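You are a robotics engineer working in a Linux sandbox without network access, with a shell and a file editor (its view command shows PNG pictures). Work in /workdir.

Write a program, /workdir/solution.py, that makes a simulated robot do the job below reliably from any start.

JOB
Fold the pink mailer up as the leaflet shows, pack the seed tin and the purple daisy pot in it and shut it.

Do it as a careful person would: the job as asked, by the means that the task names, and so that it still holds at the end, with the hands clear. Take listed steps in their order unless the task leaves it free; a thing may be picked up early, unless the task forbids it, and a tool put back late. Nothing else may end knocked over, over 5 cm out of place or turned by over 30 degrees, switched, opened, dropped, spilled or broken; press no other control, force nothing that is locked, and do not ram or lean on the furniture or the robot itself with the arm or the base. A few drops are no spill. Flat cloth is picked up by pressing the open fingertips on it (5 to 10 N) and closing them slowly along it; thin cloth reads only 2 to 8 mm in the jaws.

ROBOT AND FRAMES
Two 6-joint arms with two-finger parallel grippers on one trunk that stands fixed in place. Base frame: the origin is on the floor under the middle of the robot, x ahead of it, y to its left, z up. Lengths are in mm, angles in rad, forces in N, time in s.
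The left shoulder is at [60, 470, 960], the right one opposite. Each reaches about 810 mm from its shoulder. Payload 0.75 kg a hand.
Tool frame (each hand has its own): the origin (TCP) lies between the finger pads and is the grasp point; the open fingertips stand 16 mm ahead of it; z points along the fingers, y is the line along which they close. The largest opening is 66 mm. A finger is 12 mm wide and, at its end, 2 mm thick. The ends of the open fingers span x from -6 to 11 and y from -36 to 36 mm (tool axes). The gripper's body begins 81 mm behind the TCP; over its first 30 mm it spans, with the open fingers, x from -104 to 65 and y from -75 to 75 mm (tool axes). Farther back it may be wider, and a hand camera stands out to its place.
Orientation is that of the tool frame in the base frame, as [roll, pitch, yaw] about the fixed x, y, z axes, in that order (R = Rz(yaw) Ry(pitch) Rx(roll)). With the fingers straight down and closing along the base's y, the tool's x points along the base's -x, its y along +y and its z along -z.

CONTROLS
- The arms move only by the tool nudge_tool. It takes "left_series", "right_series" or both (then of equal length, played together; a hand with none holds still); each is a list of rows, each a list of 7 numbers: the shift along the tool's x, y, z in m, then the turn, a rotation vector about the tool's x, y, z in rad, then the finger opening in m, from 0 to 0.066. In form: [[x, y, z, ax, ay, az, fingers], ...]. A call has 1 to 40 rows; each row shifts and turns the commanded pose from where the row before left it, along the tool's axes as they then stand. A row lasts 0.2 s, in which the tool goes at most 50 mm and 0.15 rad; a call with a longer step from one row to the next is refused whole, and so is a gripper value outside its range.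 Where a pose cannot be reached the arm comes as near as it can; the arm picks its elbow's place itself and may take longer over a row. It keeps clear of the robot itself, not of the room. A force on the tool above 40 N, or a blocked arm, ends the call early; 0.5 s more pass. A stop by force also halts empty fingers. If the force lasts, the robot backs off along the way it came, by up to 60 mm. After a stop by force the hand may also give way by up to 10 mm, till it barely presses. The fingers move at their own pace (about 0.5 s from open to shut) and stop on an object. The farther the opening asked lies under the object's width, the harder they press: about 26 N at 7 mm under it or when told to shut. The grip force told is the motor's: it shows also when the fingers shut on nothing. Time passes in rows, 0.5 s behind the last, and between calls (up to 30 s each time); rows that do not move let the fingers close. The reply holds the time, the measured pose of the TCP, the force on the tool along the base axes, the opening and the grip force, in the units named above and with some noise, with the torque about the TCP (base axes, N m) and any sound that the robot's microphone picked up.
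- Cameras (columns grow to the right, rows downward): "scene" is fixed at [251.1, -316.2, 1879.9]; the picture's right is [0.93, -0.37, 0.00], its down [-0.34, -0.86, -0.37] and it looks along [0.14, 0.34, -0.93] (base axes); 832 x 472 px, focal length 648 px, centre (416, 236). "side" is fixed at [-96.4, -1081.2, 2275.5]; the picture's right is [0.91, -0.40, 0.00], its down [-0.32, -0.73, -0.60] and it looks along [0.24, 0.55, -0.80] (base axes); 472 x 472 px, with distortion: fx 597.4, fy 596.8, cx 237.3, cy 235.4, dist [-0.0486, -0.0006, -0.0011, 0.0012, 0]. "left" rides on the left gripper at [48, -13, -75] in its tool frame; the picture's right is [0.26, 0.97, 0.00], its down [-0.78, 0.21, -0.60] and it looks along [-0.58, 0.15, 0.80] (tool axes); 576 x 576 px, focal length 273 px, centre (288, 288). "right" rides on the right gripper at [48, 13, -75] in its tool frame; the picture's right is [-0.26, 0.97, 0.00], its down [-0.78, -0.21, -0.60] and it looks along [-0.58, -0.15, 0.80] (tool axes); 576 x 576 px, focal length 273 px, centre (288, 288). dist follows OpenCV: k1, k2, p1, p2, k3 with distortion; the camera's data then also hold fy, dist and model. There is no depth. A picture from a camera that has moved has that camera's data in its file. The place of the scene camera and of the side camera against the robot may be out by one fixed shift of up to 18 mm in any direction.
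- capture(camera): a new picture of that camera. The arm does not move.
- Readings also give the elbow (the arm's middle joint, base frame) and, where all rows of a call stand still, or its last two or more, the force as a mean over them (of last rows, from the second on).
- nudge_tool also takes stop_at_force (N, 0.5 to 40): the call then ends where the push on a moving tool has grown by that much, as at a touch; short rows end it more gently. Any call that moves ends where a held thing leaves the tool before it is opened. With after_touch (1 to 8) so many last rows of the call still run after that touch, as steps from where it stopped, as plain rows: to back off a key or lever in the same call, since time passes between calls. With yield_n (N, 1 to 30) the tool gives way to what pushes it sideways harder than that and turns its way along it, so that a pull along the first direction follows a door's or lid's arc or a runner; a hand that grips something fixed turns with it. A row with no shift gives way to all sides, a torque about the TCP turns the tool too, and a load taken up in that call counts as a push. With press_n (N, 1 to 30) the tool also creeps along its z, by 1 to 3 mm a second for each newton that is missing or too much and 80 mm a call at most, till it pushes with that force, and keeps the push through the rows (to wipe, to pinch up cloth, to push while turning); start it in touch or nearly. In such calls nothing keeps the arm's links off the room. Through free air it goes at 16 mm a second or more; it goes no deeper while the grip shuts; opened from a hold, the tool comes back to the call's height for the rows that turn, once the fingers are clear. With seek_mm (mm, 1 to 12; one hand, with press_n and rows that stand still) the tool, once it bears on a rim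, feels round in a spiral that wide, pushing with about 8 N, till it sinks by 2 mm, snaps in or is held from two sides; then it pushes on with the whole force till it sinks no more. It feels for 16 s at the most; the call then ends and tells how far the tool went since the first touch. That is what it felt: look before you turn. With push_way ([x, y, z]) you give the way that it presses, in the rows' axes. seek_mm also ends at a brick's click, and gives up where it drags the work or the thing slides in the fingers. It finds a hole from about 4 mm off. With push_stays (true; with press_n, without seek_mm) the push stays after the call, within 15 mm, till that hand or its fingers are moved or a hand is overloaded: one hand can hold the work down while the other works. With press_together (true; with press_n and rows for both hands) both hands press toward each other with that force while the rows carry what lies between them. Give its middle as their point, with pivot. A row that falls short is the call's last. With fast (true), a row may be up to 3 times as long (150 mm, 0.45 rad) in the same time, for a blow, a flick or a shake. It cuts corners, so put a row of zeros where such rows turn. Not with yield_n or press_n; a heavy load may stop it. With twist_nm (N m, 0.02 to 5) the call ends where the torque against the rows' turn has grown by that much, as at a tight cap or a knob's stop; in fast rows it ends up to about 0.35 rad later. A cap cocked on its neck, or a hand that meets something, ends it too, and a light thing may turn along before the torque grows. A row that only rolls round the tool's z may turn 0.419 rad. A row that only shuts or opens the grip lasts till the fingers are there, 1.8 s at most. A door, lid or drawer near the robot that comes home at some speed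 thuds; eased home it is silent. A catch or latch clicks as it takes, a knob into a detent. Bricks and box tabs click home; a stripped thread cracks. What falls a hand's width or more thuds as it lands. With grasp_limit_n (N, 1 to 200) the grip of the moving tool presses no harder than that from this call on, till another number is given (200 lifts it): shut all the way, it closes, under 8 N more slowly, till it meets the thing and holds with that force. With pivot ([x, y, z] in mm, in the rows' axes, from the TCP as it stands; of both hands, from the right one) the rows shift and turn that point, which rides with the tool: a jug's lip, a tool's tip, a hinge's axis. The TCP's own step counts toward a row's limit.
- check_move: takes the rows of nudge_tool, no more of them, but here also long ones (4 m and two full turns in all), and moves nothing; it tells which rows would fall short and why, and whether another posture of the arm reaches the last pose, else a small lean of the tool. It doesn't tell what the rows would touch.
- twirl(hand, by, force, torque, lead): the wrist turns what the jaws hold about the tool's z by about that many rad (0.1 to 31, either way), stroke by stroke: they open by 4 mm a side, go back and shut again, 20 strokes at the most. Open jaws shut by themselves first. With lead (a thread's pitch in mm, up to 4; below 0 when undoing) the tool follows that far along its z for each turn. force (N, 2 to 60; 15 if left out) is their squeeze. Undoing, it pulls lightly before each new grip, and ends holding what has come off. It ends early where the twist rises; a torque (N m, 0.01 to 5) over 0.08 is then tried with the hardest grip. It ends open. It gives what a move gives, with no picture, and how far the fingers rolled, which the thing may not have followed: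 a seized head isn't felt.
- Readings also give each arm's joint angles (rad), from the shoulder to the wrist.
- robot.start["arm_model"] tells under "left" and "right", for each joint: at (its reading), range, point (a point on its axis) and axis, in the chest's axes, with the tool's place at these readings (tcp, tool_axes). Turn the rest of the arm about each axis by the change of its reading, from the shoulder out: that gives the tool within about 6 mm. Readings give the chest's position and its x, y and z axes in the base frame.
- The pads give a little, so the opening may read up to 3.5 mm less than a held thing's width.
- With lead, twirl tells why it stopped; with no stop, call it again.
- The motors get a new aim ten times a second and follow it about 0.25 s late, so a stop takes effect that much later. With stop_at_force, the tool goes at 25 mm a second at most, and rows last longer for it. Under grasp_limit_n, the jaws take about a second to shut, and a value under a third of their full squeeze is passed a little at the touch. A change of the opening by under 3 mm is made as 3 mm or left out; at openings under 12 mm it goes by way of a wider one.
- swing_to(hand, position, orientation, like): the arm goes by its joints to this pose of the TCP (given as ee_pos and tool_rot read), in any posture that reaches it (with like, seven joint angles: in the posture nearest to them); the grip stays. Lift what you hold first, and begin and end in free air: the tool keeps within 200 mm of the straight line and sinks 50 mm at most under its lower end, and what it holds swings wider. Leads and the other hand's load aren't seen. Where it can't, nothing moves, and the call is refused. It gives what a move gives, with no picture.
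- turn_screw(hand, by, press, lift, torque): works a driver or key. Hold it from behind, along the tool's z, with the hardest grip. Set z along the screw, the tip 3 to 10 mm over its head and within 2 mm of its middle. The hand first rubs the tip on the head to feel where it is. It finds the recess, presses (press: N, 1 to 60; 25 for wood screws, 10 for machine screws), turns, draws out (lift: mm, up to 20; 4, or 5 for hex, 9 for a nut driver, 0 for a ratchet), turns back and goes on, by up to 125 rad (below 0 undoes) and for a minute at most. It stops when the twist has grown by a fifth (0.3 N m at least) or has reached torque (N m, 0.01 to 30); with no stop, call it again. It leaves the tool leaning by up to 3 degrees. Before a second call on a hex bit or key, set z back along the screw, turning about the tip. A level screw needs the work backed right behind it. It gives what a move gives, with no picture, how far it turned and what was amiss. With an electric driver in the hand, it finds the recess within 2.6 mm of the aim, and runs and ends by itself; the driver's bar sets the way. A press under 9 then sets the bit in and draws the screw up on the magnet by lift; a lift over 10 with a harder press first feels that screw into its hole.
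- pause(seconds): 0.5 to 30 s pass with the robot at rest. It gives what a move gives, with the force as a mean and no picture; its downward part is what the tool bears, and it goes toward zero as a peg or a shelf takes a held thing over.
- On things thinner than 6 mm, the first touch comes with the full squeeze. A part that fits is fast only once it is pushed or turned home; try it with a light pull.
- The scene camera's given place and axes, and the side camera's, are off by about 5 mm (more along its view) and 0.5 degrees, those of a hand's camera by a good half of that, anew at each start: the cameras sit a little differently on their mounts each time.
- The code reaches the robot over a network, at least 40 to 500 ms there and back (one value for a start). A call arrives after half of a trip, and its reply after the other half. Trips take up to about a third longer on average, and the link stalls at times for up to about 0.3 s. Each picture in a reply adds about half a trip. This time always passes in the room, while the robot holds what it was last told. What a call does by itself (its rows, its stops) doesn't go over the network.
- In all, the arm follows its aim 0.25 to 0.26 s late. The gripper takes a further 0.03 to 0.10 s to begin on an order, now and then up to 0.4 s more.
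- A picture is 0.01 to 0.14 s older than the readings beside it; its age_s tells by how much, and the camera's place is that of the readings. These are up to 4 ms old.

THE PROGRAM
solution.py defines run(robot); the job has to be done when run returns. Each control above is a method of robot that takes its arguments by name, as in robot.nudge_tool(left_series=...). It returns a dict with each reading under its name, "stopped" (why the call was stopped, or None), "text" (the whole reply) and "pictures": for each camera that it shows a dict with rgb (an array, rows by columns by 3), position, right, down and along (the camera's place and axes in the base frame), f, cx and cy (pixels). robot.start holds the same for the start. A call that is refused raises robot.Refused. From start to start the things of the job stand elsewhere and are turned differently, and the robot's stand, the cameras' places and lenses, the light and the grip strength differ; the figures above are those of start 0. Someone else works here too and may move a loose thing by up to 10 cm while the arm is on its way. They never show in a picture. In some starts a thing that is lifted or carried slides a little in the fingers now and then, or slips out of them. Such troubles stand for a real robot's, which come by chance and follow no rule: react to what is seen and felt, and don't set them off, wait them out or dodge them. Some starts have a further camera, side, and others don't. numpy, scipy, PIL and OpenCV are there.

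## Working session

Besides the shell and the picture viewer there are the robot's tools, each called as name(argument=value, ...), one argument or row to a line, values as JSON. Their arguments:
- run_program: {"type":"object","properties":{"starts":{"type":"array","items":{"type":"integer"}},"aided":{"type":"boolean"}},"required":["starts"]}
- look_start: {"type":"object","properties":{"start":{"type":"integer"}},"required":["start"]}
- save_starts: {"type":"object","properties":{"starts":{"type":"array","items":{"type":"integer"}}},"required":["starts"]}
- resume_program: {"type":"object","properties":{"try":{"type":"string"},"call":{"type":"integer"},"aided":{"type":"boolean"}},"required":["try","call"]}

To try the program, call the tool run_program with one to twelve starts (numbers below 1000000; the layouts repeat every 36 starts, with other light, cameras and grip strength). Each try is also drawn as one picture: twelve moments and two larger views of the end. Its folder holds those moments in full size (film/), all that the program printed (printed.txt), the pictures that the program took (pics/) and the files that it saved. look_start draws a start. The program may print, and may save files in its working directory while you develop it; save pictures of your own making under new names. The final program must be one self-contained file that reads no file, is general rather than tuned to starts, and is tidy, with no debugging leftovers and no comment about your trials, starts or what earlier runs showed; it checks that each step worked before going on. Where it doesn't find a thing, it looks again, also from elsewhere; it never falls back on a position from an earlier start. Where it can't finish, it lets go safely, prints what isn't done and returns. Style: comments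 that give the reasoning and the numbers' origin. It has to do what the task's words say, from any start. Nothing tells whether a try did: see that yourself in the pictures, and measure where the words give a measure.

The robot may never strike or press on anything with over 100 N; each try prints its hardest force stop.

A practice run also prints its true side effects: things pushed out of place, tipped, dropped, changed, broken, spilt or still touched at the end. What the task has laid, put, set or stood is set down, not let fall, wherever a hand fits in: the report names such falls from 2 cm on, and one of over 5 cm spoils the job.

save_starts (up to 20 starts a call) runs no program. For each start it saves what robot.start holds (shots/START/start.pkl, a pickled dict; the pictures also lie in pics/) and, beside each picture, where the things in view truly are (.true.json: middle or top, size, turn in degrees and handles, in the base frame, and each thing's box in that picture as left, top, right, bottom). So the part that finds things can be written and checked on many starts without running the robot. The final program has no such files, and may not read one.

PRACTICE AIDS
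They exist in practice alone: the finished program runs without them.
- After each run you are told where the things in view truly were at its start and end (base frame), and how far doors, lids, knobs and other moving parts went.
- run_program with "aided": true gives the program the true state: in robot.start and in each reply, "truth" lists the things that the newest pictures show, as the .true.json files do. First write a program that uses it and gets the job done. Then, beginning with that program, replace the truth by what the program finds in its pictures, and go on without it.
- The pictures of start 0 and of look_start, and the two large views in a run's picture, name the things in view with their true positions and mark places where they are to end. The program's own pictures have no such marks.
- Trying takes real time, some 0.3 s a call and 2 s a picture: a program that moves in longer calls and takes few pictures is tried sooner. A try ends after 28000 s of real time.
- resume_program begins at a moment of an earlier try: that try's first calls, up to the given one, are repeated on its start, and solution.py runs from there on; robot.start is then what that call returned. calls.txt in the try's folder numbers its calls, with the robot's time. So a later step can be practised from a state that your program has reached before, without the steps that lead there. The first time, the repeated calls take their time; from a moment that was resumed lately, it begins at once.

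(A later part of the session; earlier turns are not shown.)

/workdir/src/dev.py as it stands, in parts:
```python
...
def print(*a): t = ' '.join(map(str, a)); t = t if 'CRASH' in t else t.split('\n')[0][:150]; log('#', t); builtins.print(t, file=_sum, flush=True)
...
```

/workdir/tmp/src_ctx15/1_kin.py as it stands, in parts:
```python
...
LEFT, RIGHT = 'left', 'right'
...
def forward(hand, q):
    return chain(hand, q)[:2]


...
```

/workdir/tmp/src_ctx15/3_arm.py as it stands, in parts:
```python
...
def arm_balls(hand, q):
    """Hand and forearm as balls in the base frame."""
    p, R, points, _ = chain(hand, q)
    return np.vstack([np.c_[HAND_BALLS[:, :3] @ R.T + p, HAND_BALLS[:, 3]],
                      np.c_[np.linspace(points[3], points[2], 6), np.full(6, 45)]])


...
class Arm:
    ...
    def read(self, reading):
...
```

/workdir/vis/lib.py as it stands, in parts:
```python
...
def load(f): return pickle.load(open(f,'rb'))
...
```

```bash
cd /workdir; for n in 100 101 102 103 104 105; do echo "== $n"; grep -v '^c[0-9]' runs/073_start$n/sum.txt | grep -v 'sound\|heard' | cut -c1-170 | tail -14; done
```

```text
== 100
   cal [-0.1  0.2 -0.1  0.   0.   1.6] [ 0.2 -0.  -0.1  0.2 -1.9  0.3] 12 err [3.7 0.4 0.2]
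   >> 363 stopped in row 3 (left hand): the held thing left the tool; the commanded pose is now the measured one
ALL DONE
== 101
   cal [ 0.4  0.  -0.4 -0.2  0.3 -0. ] [ 0.7  0.2 -0.3 -3.1  2.1 -1.6] 12 err [-1.9 -2.8 -0.3]
ALL DONE
== 102
   cal [-0.1  0.4 -0.  -0.7  1.3 -0.3] [ 0.9  0.2 -0.  -1.3 -1.3  1.1] 12 err [-0.9  1.2  0.4]
   >> 440 right hand out of reach, approached as far as the arm can: row 19 (row 19: the arm can't take that pose from this posture; short by 9.0 mm a
   BRANCH 440 fold_side.travel [ 0.3  0.5  2.2  1.8  0.8 -2.6] [ 0.4  0.2  2.1 -0.5 -0.  -0.3]
ALL DONE
== 103
   cal [-0.3 -0.2 -0.2  3.3 -0.5  0.6] [ 0.5  0.  -0.2 -3.4  2.   5.2] 12 err [-0.6 -5.5 -0.4]
ALL DONE
== 104
   cal [ 0.6  0.4  0.  -0.8  0.6  0.3] [-0.3 -0.3  0.1 -0.3  1.8 -0.4] 12 err [-3.1 -0.7 -0.2]
   >> 373 stopped in row 9 (left hand): the held thing left the tool; the commanded pose is now the measured one
   L 451  err [  2.  -51.3   8.3] back+266 lid-3? LT+5 LI-6 RT+4 RI-5 0.9s FAILED
   L 461  err [ -20.1 -133.9   19.7] lid-3? LT+5 LI-6 RT+4 RI-5 1.5s FAILED
trying again to pack the seed tin: the mailer is not in sight, or not in any shape that it should have
   L 464  err [ -20.1 -133.9   19.7] lid-3? LT+5 LI-6 RT+4 RI-5 2.2s FAILED
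trying again to pack the seed tin: the mailer is not in sight, or not in any shape that it should have
   L 467  err [ -20.1 -133.9   19.7] lid-3? LT+5 LI-6 RT+4 RI-5 2.2s FAILED
trying again to pack the seed tin: the mailer is not in sight, or not in any shape that it should have
   L 470  err [ -20.1 -133.9   19.7] lid-3? LT+5 LI-6 RT+4 RI-5 2.1s FAILED
trying again to pack the seed tin: the mailer is not in sight, or not in any shape that it should have
NOT DONE pack the seed tin
== 105
   cal [ 0.8 -0.2  0.2 -1.2 -1.2  0.4] [-0.5 -0.2  0.3  0.5  0.4 -2.9] 12 err [ 1.3 -2.1 -0.3]
   >> 455 stopped in row 9 (right hand): the held thing left the tool; the commanded pose is now the measured one
ALL DONE
```

View /workdir/runs/073_start100/film.png

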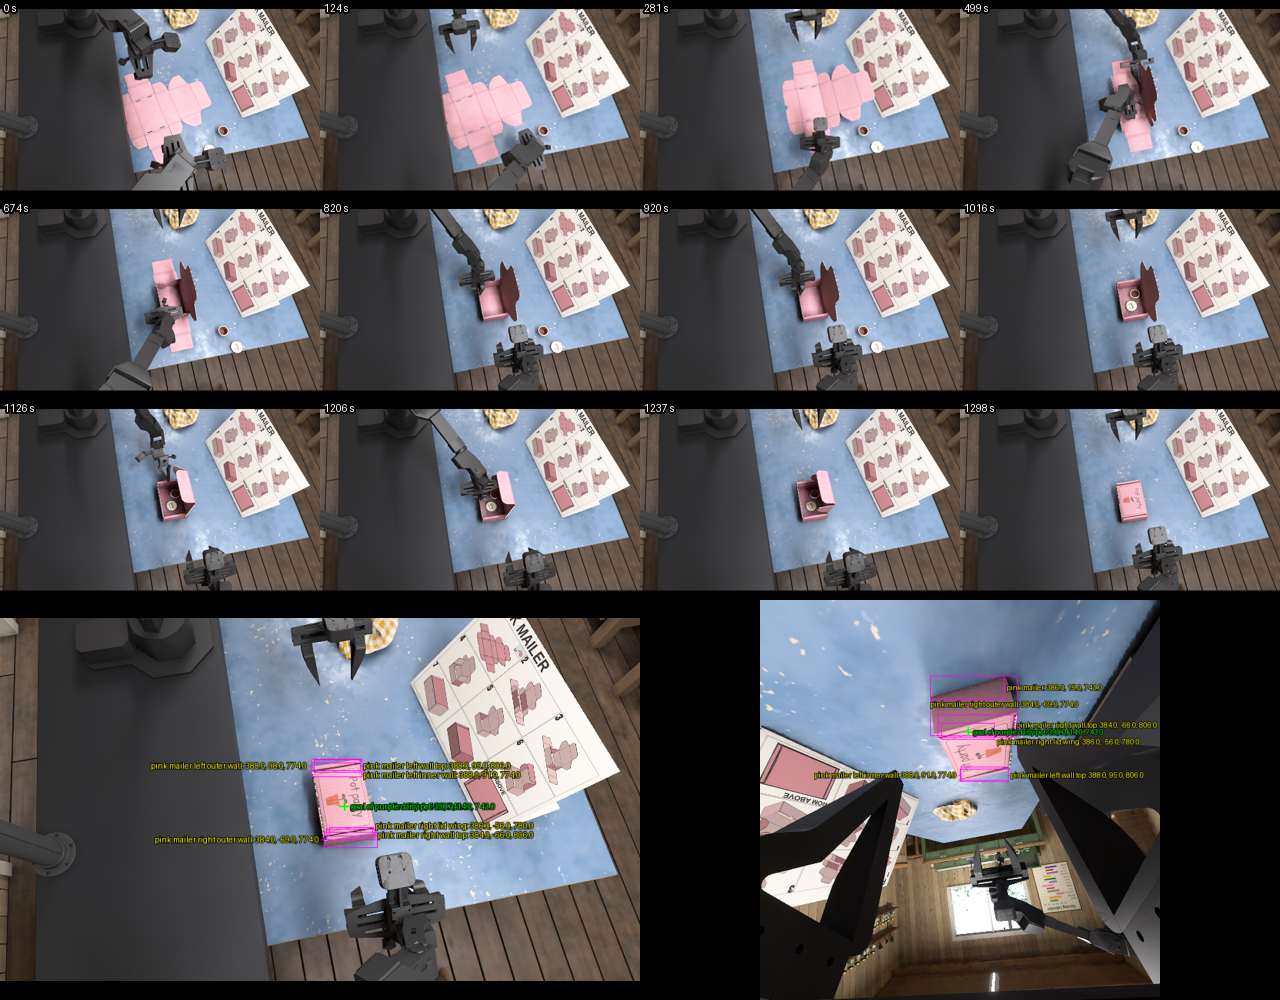

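```bash
cd /workdir; cp -r src tmp/src_073; grep -n '^-- ' runs/073_start104/out.txt | tail -4; awk '/^-- latch the right/{f=1} f' runs/073_start104/out.txt | cut -c1-190 | head -50; ls runs/073_start104/film
```

```text
311:-- fold the right side wall
343:-- latch the right side wall
345:-- lean the lid back
347:-- pack the seed tin
-- latch the right side wall
# c431 latch the right side wall [394  21  -1]
-- lean the lid back
# c431 lean the lid back [394  21  -1]
-- pack the seed tin
432 look.release |l [-57 53 88] e[2 -2 3] F[4 -4 -2] w35.9 box(2,-1,-0,t0)
436 LOOK [392.9  20.9  -0.9]  | err [-1.6 -0.2 -0.1] LT+5 LI-6 RT+4 RI-5 0.2s 
437 THING seed tin [ 514.7 -113.7] err [-2.5 -1.4]
438 pick.travel |r [126 -130 61] e[2 3 1] F[-7 -6 1] box(-33,31,7,t20) front=110 back=72 lid=-10 RW=-2
442 THING seed tin [ 516. -114.] err [-1.1 -1.7]
443 pack.pick |r [126 -135 25] e[1 -2 -1] F[0 0 2] box(-38,48,-2,t43) front=133 back=57
447 pack.pick |r [123 -135 4] e[-2 -3 -3] F[-4 -3 3] box(-41,55,-7,t55) front=145 back=50
448 pack.pick |r [123 -135 4] e[-2 -2 -3] F[-4 -3 2] w48.4 box(-15,53,-8,t86) front=175 back=17 lid=-6 RW=0
449 pack |r [126 -235 53] e[0 0 0] F[7 4 -4] w48.4 box(-3,51,-8,t86) front=90 back=-176
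451 LOOK [392.9  20.9  -0.9]  | err [  2.  -51.3   8.3] back+266 lid-3? LT+5 LI-6 RT+4 RI-5 0.9s FAILED
#    L 451  err [  2.  -51.3   8.3] back+266 lid-3? LT+5 LI-6 RT+4 RI-5 0.9s FAILED
452 pack |r [-13 -18 87] e[0 1 1] F[-5 -8 -1] w48.4 box(6,104,-17,t86) back=90
454 pack.set_down |r [-7 -16 21] e[-2 3 4] F[-5 -9 6] w48.4 box(13,122,-19,t86)
455 pack.set_down |r [-4 -10 19] e[1 9 14] F[-2 -3 12] w48.3 box(15,125,-19,t86)
456 pack.set_down |r [-4 -10 20] e[1 9 14] F[-1 0 0] w56.4 box(18,134,-20,t86)
457 pack.set_down |r [-16 -19 105] e[1 0 0] F[2 2 -3] w56.4 box(30,130,-20,t86) back=-176
461 LOOK [392.9  20.9  -0.9]  | err [ -20.1 -133.9   19.7] lid-3? LT+5 LI-6 RT+4 RI-5 1.5s FAILED
#    L 461  err [ -20.1 -133.9   19.7] lid-3? LT+5 LI-6 RT+4 RI-5 1.5s FAILED
# trying again to pack the seed tin: the mailer is not in sight, or not in any shape that it should have
464 LOOK [392.9  20.9  -0.9] front=90 back=90 lid=-9 tuck=1 LO=89 LT=85 LI=94 LFE=90 LBE=90 LW=0 RO=88 RT=85 RI=94 RFE=90 RBE=90 RW=-1 | err [ -20.1 -133.9   19.7] lid-3? LT+5 LI-6 RT+4 RI-5
#    L 464  err [ -20.1 -133.9   19.7] lid-3? LT+5 LI-6 RT+4 RI-5 2.2s FAILED
# trying again to pack the seed tin: the mailer is not in sight, or not in any shape that it should have
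467 LOOK [392.9  20.9  -0.9] front=90 back=90 lid=-9 tuck=1 LO=89 LT=85 LI=94 LFE=90 LBE=90 LW=0 RO=88 RT=85 RI=94 RFE=90 RBE=90 RW=-1 | err [ -20.1 -133.9   19.7] lid-3? LT+5 LI-6 RT+4 RI-5
#    L 467  err [ -20.1 -133.9   19.7] lid-3? LT+5 LI-6 RT+4 RI-5 2.2s FAILED
# trying again to pack the seed tin: the mailer is not in sight, or not in any shape that it should have
470 LOOK [392.9  20.9  -0.9] front=90 back=90 lid=-9 tuck=1 LO=89 LT=85 LI=94 LFE=90 LBE=90 LW=0 RO=88 RT=85 RI=94 RFE=90 RBE=90 RW=-1 | err [ -20.1 -133.9   19.7] lid-3? LT+5 LI-6 RT+4 RI-5
#    L 470  err [ -20.1 -133.9   19.7] lid-3? LT+5 LI-6 RT+4 RI-5 2.1s FAILED
# trying again to pack the seed tin: the mailer is not in sight, or not in any shape that it should have
# NOT DONE pack the seed tin
00_0s.png
01_82s.png
02_150s.png
03_259s.png
04_407s.png
05_488s.png
06_544s.png
07_634s.png
08_731s.png
09_797s.png
10_835s.png
11_840s.png
```

View /workdir/runs/073_start104/film.png

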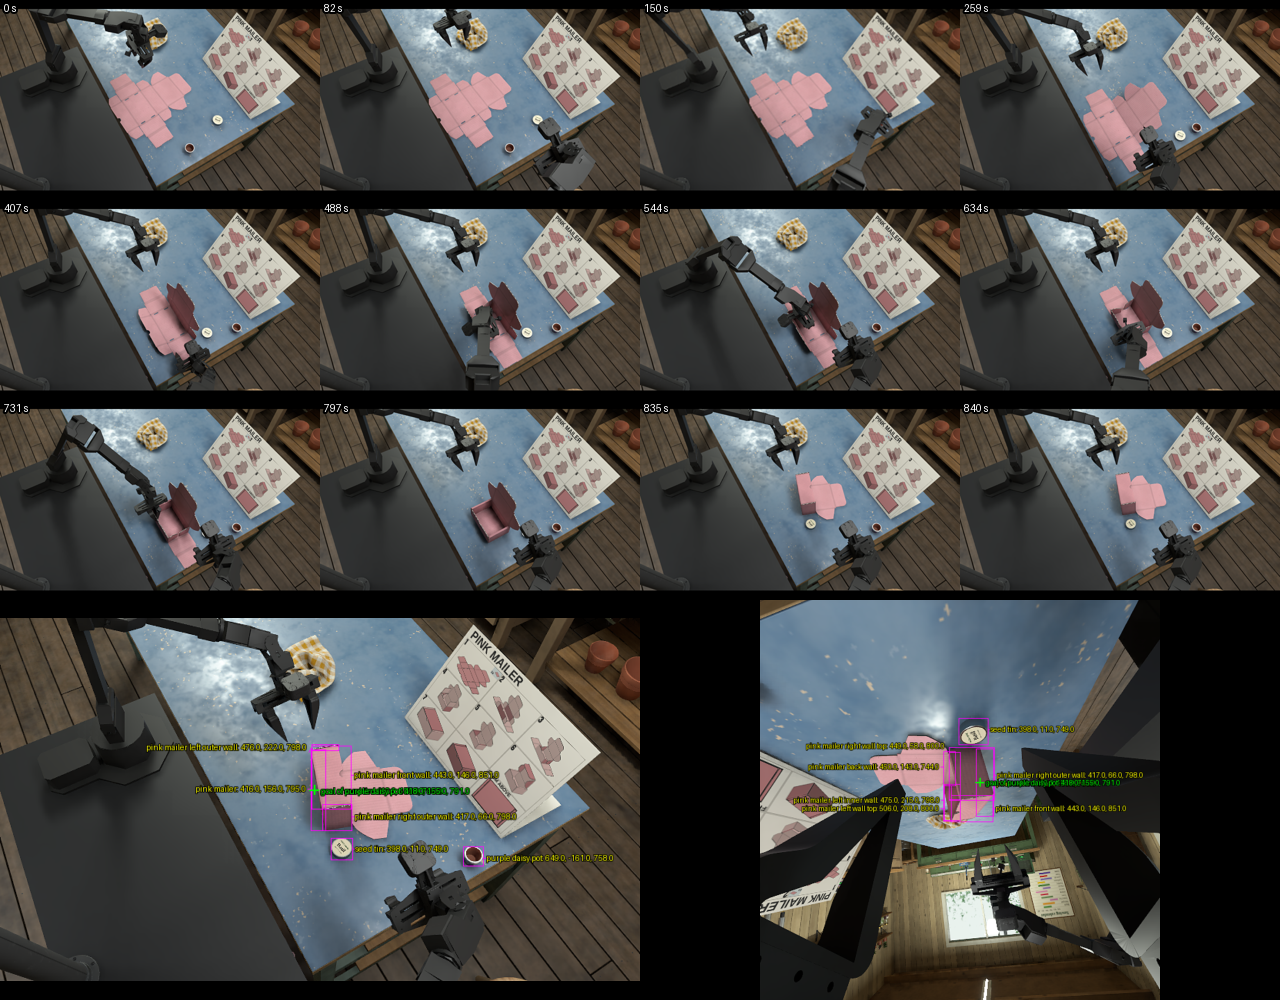

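```bash
cd /workdir; cat > vis/moves.py <<'E'
import pickle,glob,sys,numpy as np
for run in sys.argv[1:]:
    for r in sorted(glob.glob(f'/workdir/runs/{run}')):
        last={}; o=[]
        for f in sorted(glob.glob(r+'/look*.pkl')):
            d=pickle.load(open(f,'rb'))
            for k,t in d['things'].items():
                c=np.array(t['centre'],float)
                if k in last and np.linalg.norm(c-last[k][0])>15 and k[-3:] not in d['what']: o.append(f"{k[-3:]} {last[k][0].round()}->{c.round()} calls {last[k][1]}..{d['n']} ({d['what']}) tilt {t.get('tilt')}")
                last[k]=(c,d['n'])
        print(r.split('/')[-1],*o)
E
python3 vis/moves.py '073_*' '072_*' '071_*' '070_*'; cat runs/073_start104/printed.txt | head; grep -n -i 'someone\|moved' runs/073_start104/*.txt | grep -v out.txt | head
```

```text
073_start100
073_start101
073_start102
073_start103
073_start104 tin [ 562. -153.  749.]->[ 517. -112.  749.] calls 190..207 (fold the back wall) tilt 0
073_start105
072_start50
072_start61
072_start75 pot [397.  31. 761.]->[397.  12. 761.] calls 614..635 (fold the right lid wing) tilt 0 tin [371. -22. 752.]->[365. -83. 768.] calls 635..656 (fold the right lid wing) tilt 86 pot [397.  12. 761.]->[380. -16. 763.] calls 635..656 (fold the right lid wing) tilt 77 tin [365. -83. 768.]->[399. -77. 768.] calls 656..676 (fold the right lid wing) tilt 87 pot [380. -16. 763.]->[393.  -5. 762.] calls 656..676 (fold the right lid wing) tilt 77 tin [399. -77. 768.]->[415. -66. 768.] calls 676..698 (fold the right lid wing) tilt 87
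072_start88 tin [380. -17. 752.]->[430. -21. 752.] calls 631..655 (fold the right lid wing) tilt 0 pot [407.  28. 761.]->[456.  27. 761.] calls 631..655 (fold the right lid wing) tilt 0 tin [430. -21. 752.]->[391.  -2. 752.] calls 655..679 (fold the right lid wing) tilt 0 pot [456.  27. 761.]->[415.  47. 761.] calls 655..679 (fold the right lid wing) tilt 0
071_start43 tin [396.  -4. 752.]->[389. -53. 758.] calls 564..581 (fold the left lid wing) tilt 10 pot [418.  39. 761.]->[408. -18. 773.] calls 564..581 (fold the left lid wing) tilt 10 pot [408. -18. 773.]->[414. -10. 761.] calls 581..587 (fold the left lid wing) tilt 0 tin [393. -30. 752.]->[377. -51. 757.] calls 613..624 (fold the left lid wing) tilt 10 pot [419.   3. 761.]->[402. -19. 772.] calls 613..624 (fold the left lid wing) tilt 10 pot [402. -19. 772.]->[416. -14. 761.] calls 624..630 (fold the left lid wing) tilt 0 tin [390. -48. 752.]->[388. -33. 752.] calls 630..640 (fold the left lid wing) tilt 0 pot [416. -14. 761.]->[415.   1. 761.] calls 630..640 (fold the left lid wing) tilt 0 tin [389. -32. 752.]->[385. -53. 756.] calls 655..667 (fold the left lid wing) tilt 8 pot [415.   1. 761.]->[413. -23. 770.] calls 655..667 (fold the left lid wing) tilt 8 tin [391. -47. 752.]->[387. -30. 752.] calls 673..683 (fold the left lid wing) tilt 0 pot [418. -14. 761.]->[414.   2. 761.] calls 673..683 (fold the left lid wing) tilt 0 tin [388. -31. 752.]->[388. -23. 779.] calls 715..721 (fold the right lid wing) tilt 12 pot [416.   1. 761.]->[416.  10. 781.] calls 715..721 (fold the right lid wing) tilt 12 tin [388. -17. 774.]->[389. -16. 752.] calls 740..746 (fold the right lid wing) tilt 0 pot [416.  16. 778.]->[417.  14. 761.] calls 740..746 (fold the right lid wing) tilt 0 tin [380. -29. 752.]->[352.  12. 767.] calls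 771..787 (fold the right lid wing) tilt 8 pot [409.   2. 761.]->[404.  43. 771.] calls 771..787 (fold the right lid wing) tilt 8 tin [352.  12. 767.]->[359.   4. 752.] calls 787..793 (fold the right lid wing) tilt 0 tin [373.   2. 752.]->[372.   8. 774.] calls 812..820 (fold the right lid wing) tilt 12 pot [412.  43. 761.]->[412.  51. 775.] calls 812..820 (fold the right lid wing) tilt 12 tin [372.   8. 774.]->[373.  52. 764.] calls 820..839 (fold the right lid wing) tilt 9 pot [412.  51. 775.]->[410.  81. 769.] calls 820..839 (fold the right lid wing) tilt 9 tin [373.  52. 764.]->[368.  43. 752.] calls 839..845 (fold the right lid wing) tilt 0 pot [410.  81. 769.]->[408.  68. 761.] calls 839..845 (fold the right lid wing) tilt 0 tin [368.  43. 752.]->[370.  24. 752.] calls 845..855 (fold the right lid wing) tilt 0 pot [408.  68. 761.]->[411.  46. 761.] calls 845..855 (fold the right lid wing) tilt 0 tin [370.  24. 752.]->[369.  38. 766.] calls 863..869 (fold the right lid wing) tilt 12 tin [369.  38. 766.]->[366.  54. 760.] calls 869..886 (fold the right lid wing) tilt 7 pot [411.  54. 772.]->[406.  72. 767.] calls 869..886 (fold the right lid wing) tilt 7
071_start48 tin [381.   6. 752.]->[359.  54. 765.] calls 574..593 (fold the right lid wing) tilt 11 pot [409.  50. 761.]->[393.  89. 766.] calls 574..593 (fold the right lid wing) tilt 11 tin [359.  54. 765.]->[366.  48. 752.] calls 593..599 (fold the right lid wing) tilt 0 tin [366.  48. 752.]->[384.  38. 752.] calls 599..610 (fold the right lid wing) tilt 0 pot [396.  85. 761.]->[412.  75. 761.] calls 599..610 (fold the right lid wing) tilt 0 tin [384.  37. 752.]->[379.  61. 761.] calls 626..639 (fold the right lid wing) tilt 9 pot [412.  74. 761.]->[405.  95. 765.] calls 626..639 (fold the right lid wing) tilt 9 tin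 [385.  44. 752.]->[365.  74. 759.] calls 671..684 (fold the right lid wing) tilt 9 pot [415.  75. 761.]->[403.  94. 765.] calls 671..684 (fold the right lid wing) tilt 9 pot [403.  85. 761.]->[415.  73. 761.] calls 690..700 (fold the right lid wing) tilt 0 tin [375.  57. 752.]->[352.  83. 758.] calls 716..729 (fold the right lid wing) tilt 10 pot [415.  74. 761.]->[396.  96. 766.] calls 716..729 (fold the right lid wing) tilt 10
071_start50
071_start54 tin [389.  -1. 752.]->[371. -50. 758.] calls 547..566 (fold the left lid wing) tilt 10 pot [415.  46. 761.]->[399. -21. 771.] calls 547..566 (fold the left lid wing) tilt 10 pot [399. -21. 771.]->[410. -16. 761.] calls 566..572 (fold the left lid wing) tilt 0 tin [379. -44. 752.]->[384. -29. 752.] calls 572..582 (fold the left lid wing) tilt 0 tin [384. -28. 752.]->[377. -46. 758.] calls 598..611 (fold the left lid wing) tilt 11 pot [417.  -2. 761.]->[416. -29. 770.] calls 598..611 (fold the left lid wing) tilt 11 tin [379. -30. 752.]->[378. -48. 758.] calls 643..655 (fold the left lid wing) tilt 10 pot [419. -14. 761.]->[422. -55. 766.] calls 643..655 (fold the left lid wing) tilt 10 tin [381. -38. 752.]->[373.  46. 763.] calls 712..731 (fold the right lid wing) tilt 9 pot [423. -45. 761.]->[413.  18. 776.] calls 712..731 (fold the right lid wing) tilt 9 pot [413.  18. 776.]->[418.  34. 775.] calls 731..741 (fold the right lid wing) tilt 10 pot [418.  34. 775.]->[414.  22. 761.] calls 741..747 (fold the right lid wing) tilt 0 tin [370.  40. 752.]->[350.  56. 763.] calls 774..791 (fold the right lid wing) tilt 10 pot [412.  18. 761.]->[392.  34. 775.] calls 774..791 (fold the right lid wing) tilt 10 tin [350.  56. 763.]->[362.  48. 752.] calls 791..797 (fold the right lid wing) tilt 0 pot [392.  34. 775.]->[407.  32. 761.]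 calls 791..797 (fold the right lid wing) tilt 0 tin [377.  60. 752.]->[354.  31. 752.] calls 844..864 (shut the lid) tilt 0 pot [421.  45. 761.]->[377.  -5. 761.] calls 844..864 (shut the lid) tilt 0 tin [354.  31. 752.]->[362.  49. 754.] calls 864..873 (shut the lid) tilt 2 pot [377.  -5. 761.]->[394.  21. 762.] calls 864..873 (shut the lid) tilt 2 tin [362.  49. 754.]->[359.  15. 752.] calls 873..881 (shut the lid) tilt 0 pot [394.  21. 762.]->[399.   2. 761.] calls 873..881 (shut the lid) tilt 0 tin [367.  16. 752.]->[376.   2. 752.] calls 891..899 (shut the lid) tilt 0 pot [403.  -9. 761.]->[418.  -8. 761.] calls 909..917 (shut the lid) tilt 0 tin [377.   7. 752.]->[497.  99. 752.] calls 923..946 (shut the lid) tilt 0 pot [418.  -8. 761.]->[539.  95. 761.] calls 923..946 (shut the lid) tilt 0
071_start57 tin [396.   4. 752.]->[381. -15. 763.] calls 516..532 (fold the left lid wing) tilt 11 pot [415.  51. 761.]->[395.  33. 781.] calls 516..532 (fold the left lid wing) tilt 11 tin [381. -15. 763.]->[395. -12. 752.] calls 532..538 (fold the left lid wing) tilt 0 pot [395.  33. 781.]->[417.  34. 761.] calls 532..538 (fold the left lid wing) tilt 0 tin [391.   0. 752.]->[373. -42. 757.] calls 564..577 (fold the left lid wing) tilt 9 pot [413.  47. 761.]->[395.  26. 776.] calls 564..577 (fold the left lid wing) tilt 9 pot [395.  26. 776.]->[410.  29. 761.] calls 577..583 (fold the left lid wing) tilt 0 tin [383. -28. 752.]->[378. -43. 758.] calls 610..621 (fold the left lid wing) tilt 10 pot [418.  36. 761.]->[416. -13. 772.] calls 610..621 (fold the left lid wing) tilt 10 pot [416. -13. 772.]->[418. -31. 771.] calls 621..637 (fold the left lid wing) tilt 11
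070_start14 tin [380. -16. 752.]->[393.  -2. 752.] calls 536..545 (pack the purple daisy pot) tilt 0 tin [392. -18. 752.]->[429. -15. 752.] calls 581..592 (bend the tuck flap) tilt 0 pot [409.  38. 761.]->[448.  41. 761.] calls 581..592 (bend the tuck flap) tilt 0 tin [429. -15. 752.]->[387. -13. 752.] calls 598..609 (bend the tuck flap) tilt 0 pot [448.  41. 761.]->[408.  41. 761.] calls 598..609 (bend the tuck flap) tilt 0 tin [388. -15. 752.]->[369. -41. 752.] calls 632..651 (fold the left lid wing) tilt 0 pot [410.  39. 761.]->[373.  26. 761.] calls 632..651 (fold the left lid wing) tilt 0 tin [370. -35. 752.]->[392. -30. 752.] calls 657..668 (fold the left lid wing) tilt 0 pot [374.  33. 761.]->[404.  37. 761.] calls 657..668 (fold the left lid wing) tilt 0 tin [392. -35. 752.]->[371. -44. 752.] calls 682..692 (fold the left lid wing) tilt 0 pot [403.  32. 761.]->[365.  13. 761.] calls 682..692 (fold the left lid wing) tilt 0 tin [372. -39. 752.]->[395. -31. 752.] calls 698..709 (fold the left lid wing) tilt 0 pot [366.  18. 761.]->[400.  26. 761.] calls 698..709 (fold the left lid wing) tilt 0 tin [395. -36. 752.]->[373. -42. 752.] calls 722..734 (fold the left lid wing) tilt 0 pot [399.  22. 761.]->[359.   6. 761.] calls 722..734 (fold the left lid wing) tilt 0 tin [374. -36. 752.]->[399. -29. 752.] calls 740..751 (fold the left lid wing) tilt 0 pot [360.  12. 761.]->[395.  20. 761.] calls 740..751 (fold the left lid wing) tilt 0
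070_start18
070_start33
070_start7
```

```bash
cd /workdir; awk '$1>=188 && $1<=208' runs/073_start104/out.txt | cut -c1-170; grep 'aside' runs/073_start104/sum.txt; awk '$1>=50 && $1<=110' runs/073_start104/out.txt | grep THING; python3 - <<'E'
import pickle,cv2,numpy as np
b=pickle.load(open('/workdir/runs/073_start104/map.pkl','rb'))['bare']
im=cv2.resize((b*255).astype(np.uint8)[::-1,::-1],None,fx=2,fy=2,interpolation=0); cv2.imwrite('/workdir/tmp/a.png',im)
E
```

```text
188 press.bear_down |r [-8 -142 4] e[2 0 -1] F[-1 1 31]
190 LOOK [386.5  23.1  -0.1]  | err [-0.8 -0.4 -0.4]  0.1s 
191 grip.travel |l [169 152 115] e[0 1 -1] F[-11 2 2] w43.8
192 overfold_back.grip |l [154 106 85] e[-1 -2 -1] F[-9 3 3] w43.8
193 grip.pinch |l [155 106 84] e[0 -2 -2] F[2 0 1] w1.8
194 overfold_back |l [-23 108 109] e[-3 -2 0] F[-6 4 15] w1.9 box(-2,1,1,t0) back=128 lid=-5 LW=-4 RT=2
195 overfold_back.release |r [-8 -141 37] e[2 1 2] F[4 2 -5] back=130 lid=-7
196 overfold_back.travel |r [46 -53 68] e[-1 2 1] F[-7 -5 2]
197 overfold_back |r [21 -57 46] e[-2 -2 -2] F[8 5 -4]
198 overfold_back |l [-50 108 80] e[2 -2 3] F[0 0 9] w1.9 |r [13 -58 35] e[8 -3 5] F[4 2 16] back=143 lid=0 LBE=-11 LW=-1 RBE=-11
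199 overfold_back.back_off |l [-51 110 76] e[1 0 -1] F[1 0 1] w30.0 back=145 LBE=-18 LW=7 RBE=-18
200 overfold_back.back_off |l [-74 153 100] e[1 -2 1] F[2 -1 -6] w30.0 back=147 RBE=-23
201 overfold_back |r [10 -58 30] e[8 -3 7] F[2 0 23] back=150 RBE=-29
202 overfold_back |r [85 -80 81] e[3 0 9] F[-2 0 -2] box(-11,1,-3,t0) back=86 RBE=-12
207 LOOK [374.9  23.3  -3.6] back=86 lid=-1 LW=7 LBE=-11 RBE=-12 | err [-0.6 -0.8  0. ]  0.9s 
208 bear_down.travel |l [-11 138 33] e[-1 0 -2] F[1 1 3] LBE=-12
c72 move the seed tin aside [312 167   5]
c87 move the purple daisy pot aside [312 167   5]
51 THING seed tin [597.2 -85. ] err [-2.  -1.5]
53 THING purple daisy pot None
55 THING purple daisy pot [ 401.5 -138.5] err [-0.6 -1.5]
56 THING seed tin [596. -86.] err [-3.2 -2.5]
58 THING seed tin [598.5 -85. ] err [-0.7 -1.5]
72 THING seed tin [ 561. -155.] err [-1.  -1.6]
73 THING purple daisy pot [ 401.  -138.5] err [-1.1 -1.5]
75 THING purple daisy pot [ 401.5 -138.5] err [-0.6 -1.5]
87 THING purple daisy pot [ 643.8 -165.4] err [-1.2 -2.8]
```

View /workdir/tmp/a.png

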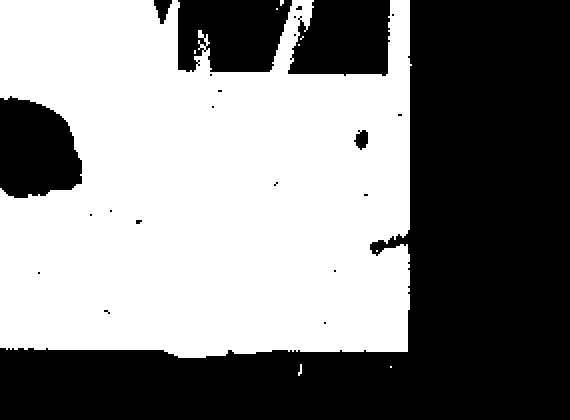

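```bash
cd /workdir; cat > vis/moves.py <<'E'
import pickle,glob,sys,numpy as np
for run in sys.argv[1:]:
    for r in sorted(glob.glob(f'/workdir/runs/{run}')):
        last={}; o=[]
        for f in sorted(glob.glob(r+'/look*.pkl')):
            d=pickle.load(open(f,'rb'))
            if d['what'][:4] in('bend','shut') and 'front' not in d['what'] or 'lid wing' in d['what'] and 'prise' not in d['what']: break
            for k,t in d['things'].items():
                c=np.array(t['centre'],float)
                if k in last and np.linalg.norm(c-last[k][0])>12 and (k[-3:] not in d['what'] or d['n']-last[k][1]<7): o.append(f"{k[-3:]} {last[k][0].round()}->{c.round()} calls {last[k][1]}..{d['n']} ({d['what']}) tilt {t.get('tilt')}")
                last[k]=(c,d['n'])
        if o: print(r.split('/')[-1],*o[:3])
E
python3 vis/moves.py '07*' '06*' | cut -c1-330; python3 - <<'E'
import pickle,numpy as np
exec(open('/workdir/vis/lib.py').read())
T=pickle.load(open('/workdir/runs/073_start104/trace.pkl','rb'))
for t in T:
    if 186<=t['n']<=203 or 120<t['n']<186 and t['n']%4==0:
        b=arm_balls(RIGHT,t['q'][RIGHT]); d=np.linalg.norm(b[:,:3]-(562,-153,749),axis=1)-b[:,3]-25; print(t['n'],t['tag'],'gap %.0f'%d.min(),'tcp %.0f'%np.linalg.norm(forward(RIGHT,t['q'][RIGHT])[0]-(562,-153,749)),end=' | ')
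E
```

```text
070_start14 tin [ 561. -210.  749.]->[ 514. -140.  749.] calls 506..512 (pack the seed tin) tilt 0 tin [380. -16. 752.]->[393.  -2. 752.] calls 536..545 (pack the purple daisy pot) tilt 0
071_start48 pot [ 452. -187.  758.]->[ 429. -253.  758.] calls 60..66 (move the purple daisy pot aside) tilt 0
073_start104 tin [ 562. -153.  749.]->[ 517. -112.  749.] calls 190..207 (fold the back wall) tilt 0
066_start12 pot [ 452. -187.  758.]->[ 539. -143.  758.] calls 63..69 (move the purple daisy pot aside) tilt 0
128 bear_down.travel gap 174 tcp 274 | 136 grip.pinch gap 163 tcp 271 | 140 raise_back.release gap 174 tcp 274 | 152 bear_down.travel gap 173 tcp 257 | 156 put_in_place.slide gap 99 tcp 184 | 160 slide.release gap 96 tcp 181 | 168 press.bear_down gap 203 tcp 296 | 176 bend_front gap 201 tcp 296 | 180 bend_front.back_off gap 225 tcp 302 | 186 bear_down.travel gap 106 tcp 191 | 187 press.bear_down gap 97 tcp 187 | 188 press.bear_down gap 96 tcp 187 | 191 grip.travel gap 96 tcp 187 | 192 overfold_back.grip gap 96 tcp 187 | 193 grip.pinch gap 96 tcp 187 | 194 overfold_back gap 96 tcp 187 | 195 overfold_back.release gap 106 tcp 191 | 196 overfold_back.travel gap 90 tcp 181 | 197 overfold_back gap 91 tcp 193 | 198 overfold_back gap 91 tcp 203 | 199 overfold_back.back_off gap 91 tcp 203 | 200 overfold_back.back_off gap 91 tcp 203 | 201 overfold_back gap 89 tcp 204 | 202 overfold_back gap 65 tcp 146 | 
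```

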